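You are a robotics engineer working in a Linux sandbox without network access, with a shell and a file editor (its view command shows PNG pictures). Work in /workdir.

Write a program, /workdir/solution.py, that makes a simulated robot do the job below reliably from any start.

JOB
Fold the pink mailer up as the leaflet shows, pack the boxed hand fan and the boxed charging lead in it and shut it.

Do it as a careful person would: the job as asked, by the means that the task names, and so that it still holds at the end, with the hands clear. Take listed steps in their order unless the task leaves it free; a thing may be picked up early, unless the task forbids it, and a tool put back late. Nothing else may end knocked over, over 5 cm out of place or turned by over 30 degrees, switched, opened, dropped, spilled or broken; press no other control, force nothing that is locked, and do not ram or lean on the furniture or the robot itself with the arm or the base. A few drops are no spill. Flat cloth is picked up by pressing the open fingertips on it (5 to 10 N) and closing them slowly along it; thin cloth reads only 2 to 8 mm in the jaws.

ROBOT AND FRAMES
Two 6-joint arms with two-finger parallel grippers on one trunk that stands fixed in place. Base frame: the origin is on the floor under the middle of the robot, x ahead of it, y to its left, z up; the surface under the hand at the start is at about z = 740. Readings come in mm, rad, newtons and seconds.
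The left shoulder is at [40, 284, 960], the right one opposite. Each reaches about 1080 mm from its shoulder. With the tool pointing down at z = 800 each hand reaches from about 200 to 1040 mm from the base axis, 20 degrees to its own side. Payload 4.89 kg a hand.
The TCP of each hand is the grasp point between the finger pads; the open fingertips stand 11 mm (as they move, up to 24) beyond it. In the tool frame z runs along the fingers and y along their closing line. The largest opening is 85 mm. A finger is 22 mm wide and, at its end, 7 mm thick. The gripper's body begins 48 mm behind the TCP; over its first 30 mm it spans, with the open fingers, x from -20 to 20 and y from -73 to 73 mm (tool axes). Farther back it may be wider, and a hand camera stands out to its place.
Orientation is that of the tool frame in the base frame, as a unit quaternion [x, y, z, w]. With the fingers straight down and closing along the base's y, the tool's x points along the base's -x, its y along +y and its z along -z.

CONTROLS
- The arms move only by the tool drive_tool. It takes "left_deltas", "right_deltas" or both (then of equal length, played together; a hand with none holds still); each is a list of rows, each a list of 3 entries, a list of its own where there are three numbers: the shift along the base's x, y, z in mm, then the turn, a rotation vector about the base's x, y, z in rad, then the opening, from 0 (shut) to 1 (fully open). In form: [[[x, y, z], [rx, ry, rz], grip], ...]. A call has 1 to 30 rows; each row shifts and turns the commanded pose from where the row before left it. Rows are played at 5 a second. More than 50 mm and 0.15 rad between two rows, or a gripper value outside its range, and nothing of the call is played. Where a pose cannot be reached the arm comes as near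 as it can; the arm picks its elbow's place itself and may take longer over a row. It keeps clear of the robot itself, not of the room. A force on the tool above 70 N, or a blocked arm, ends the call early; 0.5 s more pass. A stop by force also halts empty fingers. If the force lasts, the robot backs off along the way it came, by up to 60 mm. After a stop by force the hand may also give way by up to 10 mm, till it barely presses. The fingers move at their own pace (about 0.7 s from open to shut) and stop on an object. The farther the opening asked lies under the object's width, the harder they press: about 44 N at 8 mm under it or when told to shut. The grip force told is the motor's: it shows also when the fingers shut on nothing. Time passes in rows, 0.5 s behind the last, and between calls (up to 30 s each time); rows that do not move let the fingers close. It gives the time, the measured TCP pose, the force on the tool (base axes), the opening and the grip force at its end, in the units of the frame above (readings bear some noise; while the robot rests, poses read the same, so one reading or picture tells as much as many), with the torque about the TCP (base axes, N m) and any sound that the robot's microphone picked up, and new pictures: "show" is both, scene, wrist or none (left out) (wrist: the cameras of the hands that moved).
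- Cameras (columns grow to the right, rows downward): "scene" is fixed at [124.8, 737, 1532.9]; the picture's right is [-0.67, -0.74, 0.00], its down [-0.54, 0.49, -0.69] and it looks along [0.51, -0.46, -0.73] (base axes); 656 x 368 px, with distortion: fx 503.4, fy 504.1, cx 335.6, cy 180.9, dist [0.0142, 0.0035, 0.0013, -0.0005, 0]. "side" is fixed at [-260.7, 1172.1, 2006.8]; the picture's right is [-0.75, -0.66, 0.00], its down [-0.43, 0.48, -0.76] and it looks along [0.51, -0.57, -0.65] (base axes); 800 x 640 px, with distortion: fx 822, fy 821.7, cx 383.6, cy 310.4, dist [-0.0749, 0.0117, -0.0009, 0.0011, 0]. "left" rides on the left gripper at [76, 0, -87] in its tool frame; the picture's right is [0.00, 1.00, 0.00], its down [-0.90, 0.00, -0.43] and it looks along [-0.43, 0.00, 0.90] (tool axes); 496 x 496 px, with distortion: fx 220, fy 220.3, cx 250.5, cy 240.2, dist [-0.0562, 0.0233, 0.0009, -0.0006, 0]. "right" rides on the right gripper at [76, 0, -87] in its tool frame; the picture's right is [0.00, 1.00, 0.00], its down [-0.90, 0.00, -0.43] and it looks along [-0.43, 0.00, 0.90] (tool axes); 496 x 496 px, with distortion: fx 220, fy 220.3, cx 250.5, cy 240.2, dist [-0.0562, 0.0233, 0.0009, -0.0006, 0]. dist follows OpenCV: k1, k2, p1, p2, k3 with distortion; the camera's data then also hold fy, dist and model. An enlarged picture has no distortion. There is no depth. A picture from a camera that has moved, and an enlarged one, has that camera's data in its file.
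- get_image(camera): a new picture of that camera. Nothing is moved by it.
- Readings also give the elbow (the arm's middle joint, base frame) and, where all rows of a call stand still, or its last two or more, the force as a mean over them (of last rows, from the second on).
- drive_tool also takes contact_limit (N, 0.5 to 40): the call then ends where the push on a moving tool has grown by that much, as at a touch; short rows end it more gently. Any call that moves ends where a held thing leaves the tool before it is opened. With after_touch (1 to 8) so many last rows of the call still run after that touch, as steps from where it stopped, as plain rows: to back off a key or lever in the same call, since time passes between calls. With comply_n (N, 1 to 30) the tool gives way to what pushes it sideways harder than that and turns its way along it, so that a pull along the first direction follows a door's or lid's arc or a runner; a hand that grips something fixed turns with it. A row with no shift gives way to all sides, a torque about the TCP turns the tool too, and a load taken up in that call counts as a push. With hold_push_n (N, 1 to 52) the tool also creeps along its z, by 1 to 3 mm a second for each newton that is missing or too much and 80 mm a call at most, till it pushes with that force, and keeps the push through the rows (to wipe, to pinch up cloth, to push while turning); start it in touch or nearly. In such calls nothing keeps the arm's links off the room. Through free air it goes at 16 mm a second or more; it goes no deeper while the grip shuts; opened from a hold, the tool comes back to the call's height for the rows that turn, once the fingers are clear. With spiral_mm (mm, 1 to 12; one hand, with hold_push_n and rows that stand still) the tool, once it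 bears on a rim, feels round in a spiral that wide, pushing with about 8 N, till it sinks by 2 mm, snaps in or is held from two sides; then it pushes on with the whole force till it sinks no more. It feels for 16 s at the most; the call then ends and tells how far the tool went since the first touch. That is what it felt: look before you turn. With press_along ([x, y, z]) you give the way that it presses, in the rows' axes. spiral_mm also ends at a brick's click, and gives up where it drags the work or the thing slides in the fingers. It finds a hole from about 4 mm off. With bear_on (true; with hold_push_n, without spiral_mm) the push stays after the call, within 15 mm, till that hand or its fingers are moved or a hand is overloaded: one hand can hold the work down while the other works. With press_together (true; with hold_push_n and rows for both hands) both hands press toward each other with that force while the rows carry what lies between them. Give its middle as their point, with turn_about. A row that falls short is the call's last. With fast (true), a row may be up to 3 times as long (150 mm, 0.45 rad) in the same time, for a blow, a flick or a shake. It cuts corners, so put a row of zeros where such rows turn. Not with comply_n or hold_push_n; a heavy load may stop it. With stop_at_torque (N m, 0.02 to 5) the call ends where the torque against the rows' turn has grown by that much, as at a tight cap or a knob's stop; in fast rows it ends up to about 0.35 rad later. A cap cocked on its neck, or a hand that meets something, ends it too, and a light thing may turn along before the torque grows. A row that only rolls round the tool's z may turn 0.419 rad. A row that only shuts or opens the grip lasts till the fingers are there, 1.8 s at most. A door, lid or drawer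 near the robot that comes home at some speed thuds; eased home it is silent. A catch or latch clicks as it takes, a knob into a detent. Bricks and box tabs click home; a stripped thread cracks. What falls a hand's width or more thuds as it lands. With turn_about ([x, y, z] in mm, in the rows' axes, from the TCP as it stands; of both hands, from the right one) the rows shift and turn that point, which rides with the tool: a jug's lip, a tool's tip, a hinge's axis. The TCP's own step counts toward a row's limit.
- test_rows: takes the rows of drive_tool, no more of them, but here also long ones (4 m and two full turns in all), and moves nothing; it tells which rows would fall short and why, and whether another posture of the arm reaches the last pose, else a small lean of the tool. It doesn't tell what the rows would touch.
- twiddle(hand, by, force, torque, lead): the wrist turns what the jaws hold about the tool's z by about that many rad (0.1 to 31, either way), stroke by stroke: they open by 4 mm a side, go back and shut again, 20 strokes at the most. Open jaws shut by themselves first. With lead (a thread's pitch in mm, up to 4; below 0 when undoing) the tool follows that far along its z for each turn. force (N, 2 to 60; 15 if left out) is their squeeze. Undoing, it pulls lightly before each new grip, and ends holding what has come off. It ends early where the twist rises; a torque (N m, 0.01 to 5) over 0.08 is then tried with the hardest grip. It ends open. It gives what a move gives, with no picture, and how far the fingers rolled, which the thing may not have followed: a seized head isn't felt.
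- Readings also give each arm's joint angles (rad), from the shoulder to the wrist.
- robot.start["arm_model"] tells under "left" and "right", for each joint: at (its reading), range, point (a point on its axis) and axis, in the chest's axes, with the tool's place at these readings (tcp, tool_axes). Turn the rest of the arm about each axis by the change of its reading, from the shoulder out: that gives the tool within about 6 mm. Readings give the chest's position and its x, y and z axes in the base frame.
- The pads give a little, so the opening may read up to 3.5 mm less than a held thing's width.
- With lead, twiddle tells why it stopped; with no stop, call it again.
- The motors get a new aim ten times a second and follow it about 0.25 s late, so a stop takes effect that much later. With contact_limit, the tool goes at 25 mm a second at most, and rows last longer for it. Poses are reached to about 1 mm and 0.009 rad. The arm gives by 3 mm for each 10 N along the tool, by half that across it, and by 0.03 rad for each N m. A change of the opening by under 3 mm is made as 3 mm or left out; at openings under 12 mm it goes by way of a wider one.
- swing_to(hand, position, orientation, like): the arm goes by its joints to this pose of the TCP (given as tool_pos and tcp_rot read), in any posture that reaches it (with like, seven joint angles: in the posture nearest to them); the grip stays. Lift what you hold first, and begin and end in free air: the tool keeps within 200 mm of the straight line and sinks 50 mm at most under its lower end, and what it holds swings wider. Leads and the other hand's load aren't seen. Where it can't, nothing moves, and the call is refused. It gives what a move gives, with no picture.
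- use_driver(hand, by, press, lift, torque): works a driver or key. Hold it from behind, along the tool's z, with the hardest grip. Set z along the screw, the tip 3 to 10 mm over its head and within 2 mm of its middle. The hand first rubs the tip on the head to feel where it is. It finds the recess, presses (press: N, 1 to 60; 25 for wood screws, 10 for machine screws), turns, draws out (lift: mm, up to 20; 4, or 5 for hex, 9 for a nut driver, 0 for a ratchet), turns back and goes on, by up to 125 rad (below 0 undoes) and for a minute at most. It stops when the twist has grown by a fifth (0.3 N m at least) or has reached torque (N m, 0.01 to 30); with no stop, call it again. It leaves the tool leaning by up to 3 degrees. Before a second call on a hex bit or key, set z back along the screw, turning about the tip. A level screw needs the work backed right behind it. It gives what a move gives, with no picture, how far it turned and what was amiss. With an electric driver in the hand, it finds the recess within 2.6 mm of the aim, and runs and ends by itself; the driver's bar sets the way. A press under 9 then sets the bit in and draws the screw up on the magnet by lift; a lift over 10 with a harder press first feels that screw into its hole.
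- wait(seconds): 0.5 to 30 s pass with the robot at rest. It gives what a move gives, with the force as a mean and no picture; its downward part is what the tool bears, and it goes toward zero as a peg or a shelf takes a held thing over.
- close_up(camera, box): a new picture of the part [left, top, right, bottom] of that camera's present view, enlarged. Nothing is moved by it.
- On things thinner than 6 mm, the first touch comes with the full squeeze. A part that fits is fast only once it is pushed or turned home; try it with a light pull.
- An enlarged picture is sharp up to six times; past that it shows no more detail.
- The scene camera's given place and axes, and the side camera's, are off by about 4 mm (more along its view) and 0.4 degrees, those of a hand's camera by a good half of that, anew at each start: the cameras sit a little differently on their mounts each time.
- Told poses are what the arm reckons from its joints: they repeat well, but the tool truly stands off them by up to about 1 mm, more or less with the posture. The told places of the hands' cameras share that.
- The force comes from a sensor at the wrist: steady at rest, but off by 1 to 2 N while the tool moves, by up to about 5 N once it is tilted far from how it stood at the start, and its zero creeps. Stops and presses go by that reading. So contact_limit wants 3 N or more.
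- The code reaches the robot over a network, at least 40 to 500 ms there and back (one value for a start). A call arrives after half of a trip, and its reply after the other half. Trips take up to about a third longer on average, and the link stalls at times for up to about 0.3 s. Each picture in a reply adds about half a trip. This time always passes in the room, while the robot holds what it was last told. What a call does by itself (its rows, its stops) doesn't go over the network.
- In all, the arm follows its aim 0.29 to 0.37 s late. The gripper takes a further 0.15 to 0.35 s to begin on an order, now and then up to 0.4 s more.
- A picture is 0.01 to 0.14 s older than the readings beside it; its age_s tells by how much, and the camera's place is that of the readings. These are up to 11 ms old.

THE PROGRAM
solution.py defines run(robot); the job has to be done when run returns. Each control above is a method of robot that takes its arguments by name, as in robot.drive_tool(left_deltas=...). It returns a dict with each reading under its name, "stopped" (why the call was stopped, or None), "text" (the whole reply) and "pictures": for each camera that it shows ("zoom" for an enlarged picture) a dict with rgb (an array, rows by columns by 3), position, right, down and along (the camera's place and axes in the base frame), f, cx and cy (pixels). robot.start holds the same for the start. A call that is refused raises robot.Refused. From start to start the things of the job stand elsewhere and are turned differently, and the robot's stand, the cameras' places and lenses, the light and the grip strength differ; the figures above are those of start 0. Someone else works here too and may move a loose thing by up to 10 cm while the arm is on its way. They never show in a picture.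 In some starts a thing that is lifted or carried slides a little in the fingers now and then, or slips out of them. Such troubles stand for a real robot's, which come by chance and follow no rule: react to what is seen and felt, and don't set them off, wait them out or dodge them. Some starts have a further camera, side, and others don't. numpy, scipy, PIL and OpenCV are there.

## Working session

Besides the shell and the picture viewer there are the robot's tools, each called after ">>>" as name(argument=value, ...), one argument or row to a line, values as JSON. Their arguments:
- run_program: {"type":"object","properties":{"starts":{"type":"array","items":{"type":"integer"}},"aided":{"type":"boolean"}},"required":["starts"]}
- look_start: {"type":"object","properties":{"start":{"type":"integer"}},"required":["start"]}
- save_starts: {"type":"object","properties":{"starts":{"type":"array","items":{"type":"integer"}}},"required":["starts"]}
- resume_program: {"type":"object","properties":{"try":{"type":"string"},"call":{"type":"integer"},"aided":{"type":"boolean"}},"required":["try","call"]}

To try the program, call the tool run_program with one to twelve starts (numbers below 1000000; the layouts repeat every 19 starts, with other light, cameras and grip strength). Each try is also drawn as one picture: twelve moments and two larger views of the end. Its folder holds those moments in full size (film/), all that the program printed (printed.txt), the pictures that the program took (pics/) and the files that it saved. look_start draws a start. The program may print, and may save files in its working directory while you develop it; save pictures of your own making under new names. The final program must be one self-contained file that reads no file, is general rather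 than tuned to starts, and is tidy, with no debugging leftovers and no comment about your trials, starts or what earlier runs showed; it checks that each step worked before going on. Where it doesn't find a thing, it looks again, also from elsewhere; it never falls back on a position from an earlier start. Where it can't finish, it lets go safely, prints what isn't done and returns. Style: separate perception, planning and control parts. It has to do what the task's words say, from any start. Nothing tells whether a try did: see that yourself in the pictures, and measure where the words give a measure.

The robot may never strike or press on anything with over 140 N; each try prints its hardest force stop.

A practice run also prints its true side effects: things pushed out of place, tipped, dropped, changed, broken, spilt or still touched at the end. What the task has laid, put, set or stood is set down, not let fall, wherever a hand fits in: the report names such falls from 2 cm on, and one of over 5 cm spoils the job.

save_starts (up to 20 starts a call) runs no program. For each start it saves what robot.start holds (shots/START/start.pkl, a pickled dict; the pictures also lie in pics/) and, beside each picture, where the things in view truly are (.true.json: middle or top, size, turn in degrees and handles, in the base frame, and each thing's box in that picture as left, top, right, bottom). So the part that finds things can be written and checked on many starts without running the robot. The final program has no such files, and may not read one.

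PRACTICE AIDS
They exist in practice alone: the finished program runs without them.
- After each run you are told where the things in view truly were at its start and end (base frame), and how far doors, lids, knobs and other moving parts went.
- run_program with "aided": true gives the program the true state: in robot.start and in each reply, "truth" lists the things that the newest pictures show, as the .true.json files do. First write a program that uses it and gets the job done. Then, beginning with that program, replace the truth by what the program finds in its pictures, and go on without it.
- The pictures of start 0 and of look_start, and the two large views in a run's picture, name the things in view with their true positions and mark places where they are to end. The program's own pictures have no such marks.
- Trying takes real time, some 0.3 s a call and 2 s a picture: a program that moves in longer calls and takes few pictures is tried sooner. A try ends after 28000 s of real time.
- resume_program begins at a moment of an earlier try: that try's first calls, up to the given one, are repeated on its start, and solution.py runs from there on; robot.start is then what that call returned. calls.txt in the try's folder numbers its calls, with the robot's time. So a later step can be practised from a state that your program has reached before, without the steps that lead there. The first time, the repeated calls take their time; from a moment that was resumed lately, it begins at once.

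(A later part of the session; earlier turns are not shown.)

```bash
cd /workdir; ls; ls dev dev/f; wc -l dev/f/*; cat dev/f/p0.py
```

```text
dev
pics
runs
shots
solution.py
start0
dev:
camlib.py
chain_ok.py
e1.py
e2.py
e3.py
e4.py
f
fake.py
ik.py
last.sh
lib0.py
mont.py
r.py
s1.py
s2.py
s3.py
s4.py
s5.py
t1.py
t2.py

dev/f:
p0.py
p1.py
p2.py
p3.py
  178 dev/f/p0.py
  273 dev/f/p1.py
  178 dev/f/p2.py
  799 dev/f/p3.py
 1428 total
"""Fold a flat roll-end mailer, pack two boxed goods in it and shut it, with two arms.

The file has four parts: the models of the things, perception (fitting the models to the hand
cameras' pictures), planning (where the mailer and the hands should go) and control.

Lengths are in mm and angles in degrees. The mailer's own frame has its origin on the table under
the middle of its floor, X to its right, Y toward its lid and Z up. A side is -1 (left) or +1
(right); the hand of that side works on it.
"""
import re
from collections import namedtuple

import cv2
import numpy as np
from scipy.spatial.transform import Rotation

# ================================================================================================
# Models
# ================================================================================================

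TABLE_Z = 740.0
LEFT, RIGHT = -1, 1
SIDES = (LEFT, RIGHT)
NAME = {LEFT: "left", RIGHT: "right"}
UP = np.array([0.0, 0.0, 1.0])

CARD = 3.0                      # thickness of the card
HALF_X, HALF_Y = 108.3, 66.5    # from the floor's middle to the creases round it
WALL, SIDE_WALL = 74.5, 75.0    # heights of the front and back walls, and of the side walls
RIM = 6.8                       # the strip on top of a side wall
INNER = 73.5                    # the inner side wall
LID = 129.0
TUCK = 70.5
WING_X = 96.4                   # from the lid's middle to a wing's crease


def sin(angle):
    return np.sin(np.radians(angle))


def cos(angle):
    return np.cos(np.radians(angle))


def unit(vector):
    vector = np.asarray(vector, float)
    return vector / np.linalg.norm(vector, axis=-1, keepdims=True)


def turn(axis, angle):
    """The matrix of a turn about an axis."""
    return Rotation.from_rotvec(unit(axis) * np.radians(angle)).as_matrix()


class Frame:
    """A rigid transform: the origin and axes of one frame in another."""

    def __init__(self, origin=(0, 0, 0), axes=np.eye(3)):
        self.origin, self.axes = np.asarray(origin, float), axes

    @classmethod
    def on_table(cls, state):
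        return cls([state["x"], state["y"], TABLE_Z], turn(UP, state["yaw"]))

    @classmethod
    def hinged(cls, point, outward, angle):
        """Folds what lies outward of a level crease through the point upward by the angle."""
        axes = turn([outward[1], -outward[0], 0], angle)
        return cls(np.asarray(point, float) - axes @ point, axes)

    def __matmul__(self, other):
        return Frame(self.point(other.origin), self.axes @ other.axes)

    def point(self, points):
        return np.asarray(points, float) @ self.axes.T + self.origin

    def local(self, points):
        return (np.asarray(points, float) - self.origin) @ self.axes


class Panel:
    """A convex piece of a blank, as it lies flat, with points spread along its edge and over it."""

    def __init__(self, name, parent, crease, outward, corners):
        self.name, self.parent, self.crease, self.outward = name, parent, crease, outward
        self.corners = cv2.convexHull(np.float32(corners))[:, 0].astype(float)
        sides = np.roll(self.corners, -1, 0) - self.corners
        self.normals = unit(sides[:, ::-1] * [1, -1])
        counts = np.ceil(np.linalg.norm(sides, axis=1) / 6).astype(int)
        self.edge = np.vstack([corner + np.outer((np.arange(n) + 0.5) / n, side)
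                               for corner, side, n in zip(self.corners, sides, counts)])
        self.edge_normals = np.repeat(self.normals, counts, 0)
        spans = [np.linspace(a, b, 2 * int((b - a) / 25) + 3)[1::2]
                 for a, b in zip(self.corners.min(0), self.corners.max(0))]
        grid = np.stack(np.meshgrid(*spans), -1).reshape(-1, 2)
        self.area = grid[self.holds(grid)]

    def holds(self, points, margin=0.0):
        return (points @ self.normals.T - (self.corners * self.normals).sum(1) <= margin).all(1)


def at_height(points, height):
    return np.column_stack([points, np.full(len(points), float(height))])


class Shape:
    """Panels joined by creases. Its state gives x, y, yaw and the fold of each panel by name.

    `fold` is how its creases stand to begin with, and `radius` how far its origin may be from the
    middle of a patch of its colour.
    """

    def __init__(self, name, panels, height, thickness, fold, radius):
        self.name, self.panels, self.height, self.thickness = name, panels, height, thickness
        self.folds, self.radius = {panel.name: fold for panel in panels[1:]}, radius

    def frames(self, state):
        """Where the middle plane of each panel is in the base frame."""
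        frames = {}
        for panel in self.panels:
            if panel.parent is None:
                frames[panel.name] = Frame.on_table(state) @ Frame(UP * self.height)
            else:
                fold = Frame.hinged([*panel.crease, 0], panel.outward, state[panel.name])
                frames[panel.name] = frames[panel.parent] @ fold
        return list(frames.values())


def rectangle(x0, x1, y0, y1):
    return [(x0, y0), (x1, y0), (x1, y1), (x0, y1)]


def mailer_shape():
    top, lid_end = HALF_Y + WALL, HALF_Y + WALL + LID
    outer = HALF_X + SIDE_WALL
    tuck = [(93, lid_end)] + [(70.4 + 22 * cos(a), lid_end + TUCK - 22 + 22 * sin(a))
                              for a in (0, 30, 60, 90)]
    ear = np.array([(104.8, 68), (167.5, 68), (167.8, 123.6), (142, 137.5), (104.8, 139.7)])
    wing = np.array([(WING_X, 142.3), (120, 150.7), (141.5, 168.5), (163.3, 199), (163.3, 241.7),
                     (WING_X, 265.8)])
    panels = [
        Panel("floor", None, None, None, rectangle(-HALF_X, HALF_X, -HALF_Y, HALF_Y)),
        Panel("front", "floor", (0, -HALF_Y), (0, -1), rectangle(-106, 106, -top - 0.7, -HALF_Y)),
        Panel("back", "floor", (0, HALF_Y), (0, 1), rectangle(-106, 106, HALF_Y, top)),
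        Panel("lid", "back", (0, top), (0, 1), rectangle(-98, 98, top, lid_end)),
        Panel("tuck", "lid", (0, lid_end), (0, 1), tuck + [(-x, y) for x, y in tuck]),
    ]
    for s, side in NAME.items():
        panels += [
            Panel(f"{side} front ear", "front", (s * 104.8, 0), (s, 0), ear * [s, -1]),
            Panel(f"{side} back ear", "back", (s * 104.8, 0), (s, 0), ear * [s, 1]),
            Panel(f"{side} wing", "lid", (s * WING_X, 0), (s, 0), wing * [s, 1]),
        ]
        for name, parent, start, length, near, far in (
                (f"{side} wall", "floor", HALF_X, SIDE_WALL, 67.8, 67.8),
                (f"{side} rim", f"{side} wall", outer, RIM, 64.2, 64.2),
                (f"{side} inner", f"{side} rim", outer + RIM, INNER, 64, 61)):
            corners = [(s * x, e * y) for x, y in ((start, near), (start + length, far)) for e in SIDES]
            panels.append(Panel(name, parent, (s * start, 0), (s, 0), corners))
    return Shape("mailer", panels, CARD / 2, CARD, fold=0.0, radius=160)


def carton_shape(name, length, width, height):
    """A closed carton: a top with four sides hanging from it."""
    x, y = length / 2, width / 2
    panels = [Panel("top", None, None, None, rectangle(-x, x, -y, y))]
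    for s in SIDES:
        panels += [Panel(f"end {s}", "top", (s * x, 0), (s, 0), rectangle(s * x, s * (x + height), -y, y)),
                   Panel(f"side {s}", "top", (0, s * y), (0, s), rectangle(-x, x, s * y, s * (y + height)))]
    shape = Shape(name, panels, height, 0.0, fold=-90.0, radius=x)
    shape.length, shape.width = length, width
    return shape


MAILER = mailer_shape()
FAN = carton_shape("boxed hand fan", 165, 50, 36)
LEAD = carton_shape("boxed charging lead", 85, 45, 18)
```

```bash
cd /workdir; cat dev/f/p1.py
```

```text
# ================================================================================================
# Perception
# ================================================================================================

PLACE = ("x", "y", "yaw")
MOUNT_SPREAD = np.array([2.0, 2.0, 3.0, 0.3, 0.3, 0.3])


class View:
    """One hand-camera picture, sorted by colour, with the geometry to project into it.

    `mount` is the camera's shift and turn off its nominal place, shared by all its views.
    """

    def __init__(self, picture, mount):
        self.focal = np.array([picture["f"], picture.get("fy", picture["f"])])
        self.centre = np.array([picture["cx"], picture["cy"]]) - 0.5
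        self.nominal = Frame(picture["position"],
                             np.column_stack([picture[axis] for axis in ("right", "down", "along")]))
        self.mount = mount
        matrix = np.array([[self.focal[0], 0, self.centre[0]], [0, self.focal[1], self.centre[1]], [0, 0, 1]])
        self.rgb = cv2.undistort(np.float32(picture["rgb"]), matrix, np.float64(picture.get("dist", [0] * 5)))
        smooth = cv2.GaussianBlur(self.rgb, (0, 0), 0.7)
        rows, columns = self.rgb.shape[:2]
        grey = picture["rgb"][-rows // 10:, 2 * columns // 5:3 * columns // 5].mean((0, 1))  # the palm
        self.glare = smooth[..., 1] > 247
        r, g, b = cv2.split(np.where(self.glare[..., None], 255, smooth * (grey[1] / grey).clip(0.85, 1.18)))
        warm, cold = (r - g) / (r + g + 20), (b - g) / (b + g + 20)
        self.blue = (cold > 0.07) & (warm < -0.04) & (b > 60)
        self.green = (warm < -0.075) & (cold < 0.05)
        self.orange = (warm > 0.13) & (cold < -0.06)
        self.pink = ((warm > 0.06) | ((smooth[..., 0] > 246) & (r - g > 8))) & (r > 55) & (cold > -0.04)
        black = (g < 75) & ~(self.green | self.pink | self.orange | self.blue)
        self.dark = cv2.morphologyEx(np.uint8(black), cv2.MORPH_OPEN, np.ones((5, 5))) > 0
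        card = cv2.dilate(cv2.erode(np.uint8(self.pink), np.ones((9, 9))), np.ones((11, 11))) > 0
        pale = (r > 110) & ~(self.blue | self.orange | self.green | card)
        self.mark = {MAILER: self.pink, LEAD: self.blue, FAN: self.orange}
        self.colour = {MAILER: self.pink, LEAD: self.blue | pale, FAN: self.orange | pale}
        for shape in (LEAD, FAN):
            self.colour[shape] = cv2.morphologyEx(np.uint8(self.colour[shape]), cv2.MORPH_CLOSE, np.ones((3, 3))) > 0

    def camera(self):
        return self.nominal @ Frame(self.mount[:3], Rotation.from_rotvec(np.radians(self.mount[3:])).as_matrix())

    def project(self, points):
        """Pixels of points in the base frame; NaN for points that aren't in front of the lens."""
        local = self.camera().local(points)
        depth = np.where(local[..., 2:] > 20, local[..., 2:], np.nan)
        return local[..., :2] / depth * self.focal + self.centre

    @staticmethod
    def read(image, pixels):
        """The image's values at the pixels, zero outside it."""
        u, v = np.moveaxis(np.nan_to_num(pixels, nan=-1).round().astype(int), -1, 0)
        within = (u >= 0) & (v >= 0) & (u < image.shape[1]) & (v < image.shape[0])
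        return image[v * within, u * within] * within

    def evidence(self, shape):
        """For each pixel, how much it speaks for the shape covering it. Hands and glare tell nothing."""
        return np.select([self.mark[shape], self.colour[shape], self.green, self.dark | self.glare],
                         [1.0, 0.5, -1.0, 0.0], -0.4)


def outline(shape, frames, eye, beyond):
    """Each panel's points on the shape's silhouette as seen from the eye, and points just beyond them."""
    pairs = []
    for panel, frame in zip(shape.panels, frames):
        face = np.sign(frame.local(eye)[2]) * shape.thickness / 2
        pairs.append(np.stack([at_height(panel.edge, face),
                               at_height(panel.edge + beyond * panel.edge_normals, face)], 1))
    outer = np.vstack([frame.point(pair[:, 1]) for frame, pair in zip(frames, pairs)])
    free = np.ones(len(outer), bool)
    for panel, frame in zip(shape.panels, frames):
        start = frame.local(eye)
        rays = frame.local(outer) - start
        reach = -start[2] / (rays[:, 2:] + 1e-9)
        free &= ~((reach[:, 0] > 0) & panel.holds((start + reach * rays)[:, :2], 1.5))
    masks = np.split(free, np.cumsum([len(pair) for pair in pairs])[:-1])
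    return [pair[mask] for pair, mask in zip(pairs, masks)]


def placed(frames, points):
    return np.concatenate([frame.point(part) for frame, part in zip(frames, points)])


def search(shape, state, views, shift, swing, steps):
    """The best place on a grid round the state's: its colour within the silhouette and not beyond."""
    offsets = np.arange(-shift, shift + 1, steps[0])
    shifts = at_height(np.stack(np.meshgrid(offsets, offsets), -1).reshape(-1, 2), 0)
    yaws = state["yaw"] + np.arange(-swing, swing + 0.1, steps[1])
    scores = np.zeros((len(yaws), len(shifts)))
    for view in views:
        evidence = view.evidence(shape)
        for row, yaw in zip(scores, yaws):
            frames = shape.frames({**state, "yaw": yaw})
            within = placed(frames, [at_height(panel.area, 0) for panel in shape.panels])
            beyond = placed(frames, outline(shape, frames, view.camera().origin, 4 + steps[0] / 2))[::3, 1]
            for points, sign in ((within, 1), (beyond, -1)):
                row += sign * view.read(evidence, view.project(points + shifts[:, None])).mean(1)
    i, j = np.unravel_index(scores.argmax(), scores.shape)
    return {**state, "x": state["x"] + shifts[j, 0], "y": state["y"] + shifts[j, 1], "yaw": yaws[i]}


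def find_edges(shape, view, pixels, normals, reach):
    """How far along each normal the shape's colour ends, in pixels; NaN where no such edge is seen."""
    steps = np.arange(-reach - 4, reach + 5)
    lines = np.nan_to_num(pixels[:, None] + steps[:, None] * normals[:, None], nan=-9)
    inside = view.read(view.colour[shape], lines)
    outside = view.read(~view.colour[shape] & ~view.dark, lines)
    ends = inside[:, :-7] & inside[:, 3:-4] & ~inside[:, 4:-3] & outside[:, 7:]
    distance = np.where(ends, np.abs(steps[3:-4] + 0.5), np.inf)
    first = distance.argmin(1)
    window = lines[np.arange(len(lines))[:, None], first[:, None] + np.arange(8)]
    colours = cv2.remap(view.rgb, np.float32(window), None, cv2.INTER_LINEAR)
    colours -= colours[:, -1:]
    share = (colours * colours[:, :1]).sum(2) / ((colours[:, :1] ** 2).sum(2) + 1)
    return np.where(ends.any(1), steps[first] + share.clip(0, 1).sum(1) - 0.5, np.nan)


Fit = namedtuple("Fit", "state spread matched share convincing")


def refine(shape, state, spread, views, reaches=(12, 6, 3, 3), calibrate=False):
    """Fits the silhouette to the pictures' edges.

    `spread` names the state's values that may change and how far they are expected to be off. With
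    `calibrate`, the cameras' mounts are fitted too.
    """
    names = list(spread)
    mounts = list({id(view.mount): view.mount for view in views}.values()) if calibrate else []
    values = np.concatenate([[state[name] for name in names], *mounts])
    expected = np.concatenate([values[:len(names)], np.zeros(6 * len(mounts))])
    stiffness = np.concatenate([list(spread.values())] + [MOUNT_SPREAD] * len(mounts)) ** -2.0

    def adopt(trial):
        for mount, part in zip(mounts, trial[len(names):].reshape(-1, 6)):
            mount[:] = part
        return {**state, **dict(zip(names, trial))}

    def project(trial):
        frames = shape.frames(adopt(trial))
        return [view.project(placed(frames, line)) for view, line in zip(views, lines)]

    for reach in reaches:
        frames = shape.frames(adopt(values))
        lines = [outline(shape, frames, view.camera().origin, 4) for view in views]
        lines = [[np.concatenate([pair, pair[:, :1] + np.cross(UP, pair[:, 1:] - pair[:, :1])], 1)
                  for pair in line] for line in lines]
        pixels, normals, errors, seen = [], [], [], 0
        for view, points in zip(views, project(values)):
            across = unit((points[:, 2] - points[:, 0])[:, ::-1] * [1, -1])
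            across *= np.sign((across * (points[:, 1] - points[:, 0])).sum(1, keepdims=True))
            pixels.append(points[:, 0])
            normals.append(across)
            errors.append(find_edges(shape, view, points[:, 0], across, reach))
            seen += (view.read(~view.dark, points[:, 0] + 4 * across)
                     & view.read(~view.dark, points[:, 0] - 4 * across)).sum()
        found = np.isfinite(np.concatenate(errors))
        pixels, normals, errors = (np.concatenate(part)[found] for part in (pixels, normals, errors))
        slopes = np.nan_to_num(np.column_stack([
            ((np.concatenate(project(values + nudge))[found, 0] - pixels) * normals).sum(1) / 0.05
            for nudge in np.eye(len(values)) * 0.05]))
        step = np.zeros(len(values))
        for scale in np.linspace(reach / 2, max(reach / 6, 0.7), 6):
            weights = 1 / (1 + ((errors - slopes @ step) / scale) ** 2) ** 2
            matrix = slopes.T * weights @ slopes + np.diag(stiffness)
            step = np.linalg.solve(matrix, slopes.T * weights @ errors + stiffness * (expected - values))
        values = values + step
    matched = int((np.abs(errors - slopes @ step) < 1.5).sum())
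    spreads = dict(zip(names, np.sqrt(np.diag(np.linalg.inv(matrix)))))
    share = matched / max(seen, 1)
    error = max(spreads["x"], spreads["y"], np.radians(spreads["yaw"]) * shape.radius)
    return Fit(adopt(values), spreads, matched, share, matched >= 20 and share > 0.5 and error < 2.5)


def locate(shape, state, views, shift, swing, folds=None):
    """The fit of a shape that may be anywhere within the shift and swing of the state's place."""
    step = np.clip(shift / 8, 8, 16)
    state = search(shape, state, views, shift, swing, (step, 6))
    state = search(shape, state, views, step, 6, (step / 4, 1.5))
    return refine(shape, state, {"x": 10, "y": 10, "yaw": 4, **(folds or {})}, views, (6, 4, 3))


def find(shape, views, yaw, swing):
    """The best fit of a shape at any patch of its colour in the views, or None."""
    fits = []
    for view in views:
        _, _, stats, centres = cv2.connectedComponentsWithStats(np.uint8(view.mark[shape]))
        camera = view.camera()
        for index in 1 + np.argsort(-stats[1:, cv2.CC_STAT_AREA])[:5]:
            ray = camera.axes @ [*((centres[index] - view.centre) / view.focal), 1]
            if ray[2] > -0.2:
                continue
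            depth = (TABLE_Z + shape.height - camera.origin[2]) / ray[2]
            if stats[index, cv2.CC_STAT_AREA] * (depth / view.focal[0]) ** 2 < shape.radius ** 2 / 8:
                continue
            x, y, _ = camera.origin + depth * ray
            fits.append(locate(shape, {**shape.folds, "x": x, "y": y, "yaw": yaw}, [view], shape.radius, swing))
    return max((fit for fit in fits if fit.convincing), key=lambda fit: fit.matched * fit.share, default=None)


def silhouette(shape, state, view):
    """The pixels that the shape would cover."""
    mask = np.zeros(view.dark.shape, np.uint8)
    edges = [at_height(panel.edge, 0) for panel in shape.panels]
    pixels = view.project(placed(shape.frames(state), edges))
    for polygon in np.split(pixels, np.cumsum([len(edge) for edge in edges])[:-1]):
        polygon = polygon[np.isfinite(polygon[:, 0])]
        if len(polygon):
            cv2.fillConvexPoly(mask, np.int32(polygon.round()), 1)
    return mask


def scan_folds(shape, state, views, names):
    """Tries each named crease through its range; one that can't be seen keeps its expected fold."""
    evidence = [np.float32(view.evidence(shape)) for view in views]

    def score(trial, name):
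        seen = sum(float(np.vdot(image, silhouette(shape, trial, view))) for image, view in zip(evidence, views))
        return seen - 5 * abs(trial[name] - state[name])

    best = state
    for name in 2 * list(names):
        angles = np.arange(state[name] % 6 - 36, 126, 6)
        best = max(({**best, name: angle} for angle in angles), key=lambda trial: score(trial, name))
    return best


class Room:
    """A map of the table from above: where its front edge is and what else stands on it."""

    CELL = 5.0
    CORNER = np.array([300.0, -600.0])
    SIZE = (180, 320)

    def __init__(self, views, things):
        cells = np.stack(np.meshgrid(*map(np.arange, self.SIZE), indexing="ij"), -1)
        points = np.dstack([self.CORNER + self.CELL * cells, np.full(self.SIZE, TABLE_Z)])
        seen, mat = np.zeros(self.SIZE, bool), np.zeros(self.SIZE, bool)
        for view in views:
            pixels = view.project(points)
            seen |= view.read(cv2.erode(np.uint8(~view.dark), np.ones((7, 7))), pixels) > 0
            mat |= view.read(view.green, pixels)
        seen &= self.distances(self.footprints(things)) > 30
        near = seen & (np.abs(points[..., 1] - things[MAILER]["y"] - 100) < 400)
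        on_table = (mat & near).sum(1) > 0.7 * near.sum(1)
        first = np.convolve(on_table, np.ones(12), "valid").argmax()
        self.edge = self.CORNER[0] + self.CELL * first
        self.blocked = cv2.morphologyEx(np.uint8(seen & ~mat), cv2.MORPH_OPEN, np.ones((3, 3)))
        self.blocked[:first + 4] = 0

    def cells(self, points):
        return ((points[..., :2] - self.CORNER) / self.CELL)[..., ::-1]

    def footprints(self, things):
        mask = np.zeros(self.SIZE, np.uint8)
        for shape, state in things.items():
            for panel, frame in zip(shape.panels, shape.frames(state)):
                corners = self.cells(frame.point(at_height(panel.corners, 0)))
                cv2.fillConvexPoly(mask, np.int32(corners.round()), 1)
        return mask

    def distances(self, mask):
        """For each cell, how far it is outside the mask; negative within it."""
        outside, inside = (cv2.distanceTransform(np.uint8(m), cv2.DIST_L2, 5) for m in (mask == 0, mask > 0))
        return self.CELL * (outside - inside)

    def clearance(self, things):
        """A function that tells how far points are from the obstacles and the given things."""
        distances = self.distances(self.blocked | self.footprints(things))
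        return lambda points: View.read(distances, self.cells(points))
```

```bash
cd /workdir; cat dev/f/p2.py
```

```text
# ================================================================================================
# Planning
# ================================================================================================

Target = namedtuple("Target", "position axes grip")

JAW = 85.0                                  # the largest opening
SHOULDER = {LEFT: np.array([60.0, 420.0, 960.0]), RIGHT: np.array([60.0, -420.0, 960.0])}
ARM, ARM_OFFSET, WRIST, HAND = 816.0, 134.0, 100.0, 242.0
FRONTWARD = np.array([0.0, -1.0, 0.0])
TABLE = Frame([0, 0, TABLE_Z])
SQUARE_YAW = -90.0                          # the mailer's front wall faces the robot
LID_LIFT_X = 30.0                           # where the lid is lifted from the table


def tip_length(grip):
    """How far the fingertips stand beyond the TCP; the fingers swing forward as they close."""
    return np.sqrt(57.5 ** 2 - (37 - JAW / 2 * (1 - grip)) ** 2) - 33


def pointing(back, camera):
    """The tool's axes with its wrist toward `back` and its camera toward `camera`."""
    z = -unit(back)
    x = unit(np.asarray(camera) - z * np.dot(camera, z))
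    return np.column_stack([x, np.cross(z, x), z])


def jaws_along_y(side, tilt=0.0):
    return pointing([side * sin(tilt), 0, cos(tilt)], [side, 0, 0])


def jaws_along_x(side, tilt=0.0):
    return pointing([side * sin(tilt), 0, cos(tilt)], FRONTWARD)


def tips_at(frame, point, axes, grip, finger=None, behind=0.0):
    """The target that puts the middle between the fingertips at a point, all given in a frame.

    With `finger`, it puts there the tip of the finger that lies that way, `behind` its gripping face.
    """
    sideways = 0 if finger is None else (JAW / 2 * grip + behind) * np.sign(axes[:, 1] @ finger)
    axes = frame.axes @ axes
    return Target(frame.point(point) - axes @ [0, sideways, tip_length(grip)], axes, grip)


def shifted(target, shift):
    return target._replace(position=target.position + shift)


def reach_margin(side, target):
    """How much farther the arm could stretch than the target needs."""
    wrist = target.position - HAND * target.axes[:, 2] - SHOULDER[side]
    heading = np.arctan2(wrist[1], wrist[0]) - side * np.arcsin(min(1, ARM_OFFSET / np.hypot(*wrist[:2])))
    ahead = np.array([np.cos(heading), np.sin(heading), 0])
    forearm_end = wrist - WRIST * unit(np.cross(target.axes[:, 2], np.cross(UP, ahead)))
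    return ARM - np.hypot(forearm_end @ ahead, forearm_end[2])


def within_reach(side, target):
    """The target, leant toward the shoulder about the fingertips as far as is needed to reach it."""
    tips = target.position + tip_length(target.grip) * target.axes[:, 2]
    for lean in range(0, 40, 2):
        rotation = turn(np.cross(tips - SHOULDER[side], UP), lean)
        leant = Target(tips + rotation @ (target.position - tips), rotation @ target.axes, target.grip)
        if reach_margin(side, leant) > 10:
            break
    return leant


def overview(side, offset):
    """A place high over that side of the table, for looking at all of it."""
    point = np.array([680, 90 - side * 210, 370]) + [*offset, 0]
    return within_reach(side, tips_at(TABLE, point, pointing(UP, [-1, 0, 0]), 1))


def perch(box, side, along_x=False):
    """A place beside and over the mailer, clear of all its parts, for looking at it."""
    if along_x:
        return within_reach(side, tips_at(box, [side * 215, 20, 190], jaws_along_x(side), 1))
    return within_reach(side, tips_at(box, [side * 140, -35, 190], jaws_along_y(side), 1))


def holding_axes(box, spot):
    """How the right hand leans to hold down a spot on the blank, out of the left one's way."""
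    square = SQUARE_YAW - np.degrees(np.arctan2(box.axes[1, 0], box.axes[0, 0]))
    choices = [turn(UP, min(square, 0) * part) @ jaws_along_y(RIGHT, tilt)
               for part, tilt in ((0, 25), (0.5, 28), (1, 32), (1, 38))]
    reached = (axes for axes in choices if reach_margin(RIGHT, tips_at(box, [*spot, 70], axes, 1)) > 10)
    return next(reached, choices[-1])


def zone(x0, x1, y0, y1):
    """Points that fill a rectangle of the mailer's frame."""
    spans = [np.linspace(a, b, int(abs(b - a) / 20) + 2) for a, b in ((x0, x1), (y0, y1))]
    return at_height(np.stack(np.meshgrid(*spans), -1).reshape(-1, 2), 0)


# What a stage of the work asks of the mailer's place: the best place for the arms, the zones that
# should be free (with a weight each) and the fingertip places that an upright hand has to reach.
Site = namedtuple("Site", "best zones reaches")
FOLDING_SITE = Site(
    best=(605, 190),
    zones=[(zone(-290, 290, -15, 15), 2.0), (zone(-60, 60, 340, 365), 2.0),
           (zone(-310, -140, -70, 160), 1.0), (zone(140, 315, -135, 135), 0.5)],
    reaches=[(LEFT, (LID_LIFT_X, 318, 70)), (RIGHT, (100, 0, 110))])
PACKING_SITE = Site(
    best=(645, 90),
    zones=[(zone(-200, 0, -60, 90), 1.0), (zone(0, 185, -60, 20), 0.5), (zone(0, 235, 20, 130), 0.5)],
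    reaches=[(RIGHT, (-40, 0, 140))])


def low_outline(state):
    """The points of the mailer's edges that are near the table, in its own frame."""
    points = placed(MAILER.frames(state), [at_height(panel.edge[::2], 0) for panel in MAILER.panels])
    points = Frame.on_table(state).local(points)
    return points[points[:, 2] < 40]


def choose_place(site, state, edge, clearance):
    """The place, square to the robot, that suits a stage of the work best."""
    zones = [(low_outline(state), 3.0), *site.zones]

    def cost(place):
        box = Frame.on_table(place)
        crowding = [weight * max(0, 10 - clearance(box.point(points)).min()) for points, weight in zones]
        stretch = [4 * max(0, 12 - reach_margin(side, tips_at(box, point, jaws_along_y(side), 1)))
                   for side, point in site.reaches]
        return np.square(crowding + stretch).sum() + 0.3 * np.hypot(*(box.origin[:2] - site.best))

    return min(({"x": x, "y": y, "yaw": SQUARE_YAW}
                for x in np.arange(max(edge + 72, site.best[0] - 50), max(edge + 90, site.best[0] + 31), 5.0)
                for y in np.arange(site.best[1] - 90, site.best[1] + 171, 5.0)), key=cost)


def plan_slide(state, goal, clearance):
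    """Places to slide the mailer through on its way to the goal, by the way that has most room."""
    points = low_outline(state)
    start, end = (np.array([place[name] for name in PLACE], float) for place in (state, goal))

    def room_by(via):
        way = np.vstack([np.linspace(start, via, 8)[1:], np.linspace(via, end, 8)])
        return sum(min(12, clearance(Frame.on_table(dict(zip(PLACE, place))).point(points)).min()) for place in way)

    shares = [(0.5, 0.5, 0.5), (0, 1, 0.5), (1, 0, 0.5), (0.5, 0.5, 1), (0.5, 0.5, 0), (0, 0, 1), (1, 1, 0)]
    via = max((start + (end - start) * share for share in shares), key=room_by)
    return [dict(zip(PLACE, via)), goal]


def lid_frame(box, back, lid):
    """A frame on the lid's crease that has the mailer's axes when the lid stands upright."""
    return box @ Frame([0, HALF_Y + WALL * cos(back), CARD / 2 + WALL * sin(back)], turn([1, 0, 0], back + lid - 90))


def wing_target(box, side, lid, wing, grip, away=0.0):
    """Fingers on both faces of a wing, from its top edge, leaning toward its free end."""
    frame = lid_frame(box, 89, lid) @ Frame([side * WING_X, 0, 0], turn(UP, -side * wing))
    return tips_at(frame, [side * (50 + away * sin(25)), 0, 86 + away * cos(25)], jaws_along_y(side, 25), grip)


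def tuck_target(box, lid, tuck, grip, away=0.0):
    """The right hand's fingers on both faces of the tuck flap, from its free edge."""
    frame = lid_frame(box, 89, lid) @ Frame([0, 0, LID], turn([1, 0, 0], tuck))
    return tips_at(frame, [40 + away * sin(30), 0, 38 + away * cos(30)], jaws_along_y(RIGHT, 30), grip)


def cap_target(box, lid, tuck, away=0.0):
    """The right hand astride the tuck flap's crease, one fingertip on the lid and one on the flap."""
    half, leg = (180 - tuck) / 2, 45
    frame = lid_frame(box, 89, lid) @ Frame([25, 0, LID], turn([1, 0, 0], -half))
    grip = 2 * (leg * sin(half) + CARD / 2 * cos(half)) / JAW
    return tips_at(frame, [0, 0, away - leg * cos(half) + CARD / 2 * sin(half)], jaws_along_y(RIGHT), grip)


def carton_frame(state):
    """A carton's frame, with its X toward the end that the right hand's camera can be turned to."""
    return Frame.on_table({**state, "yaw": (state["yaw"] - 160) % 180 + 160})
```

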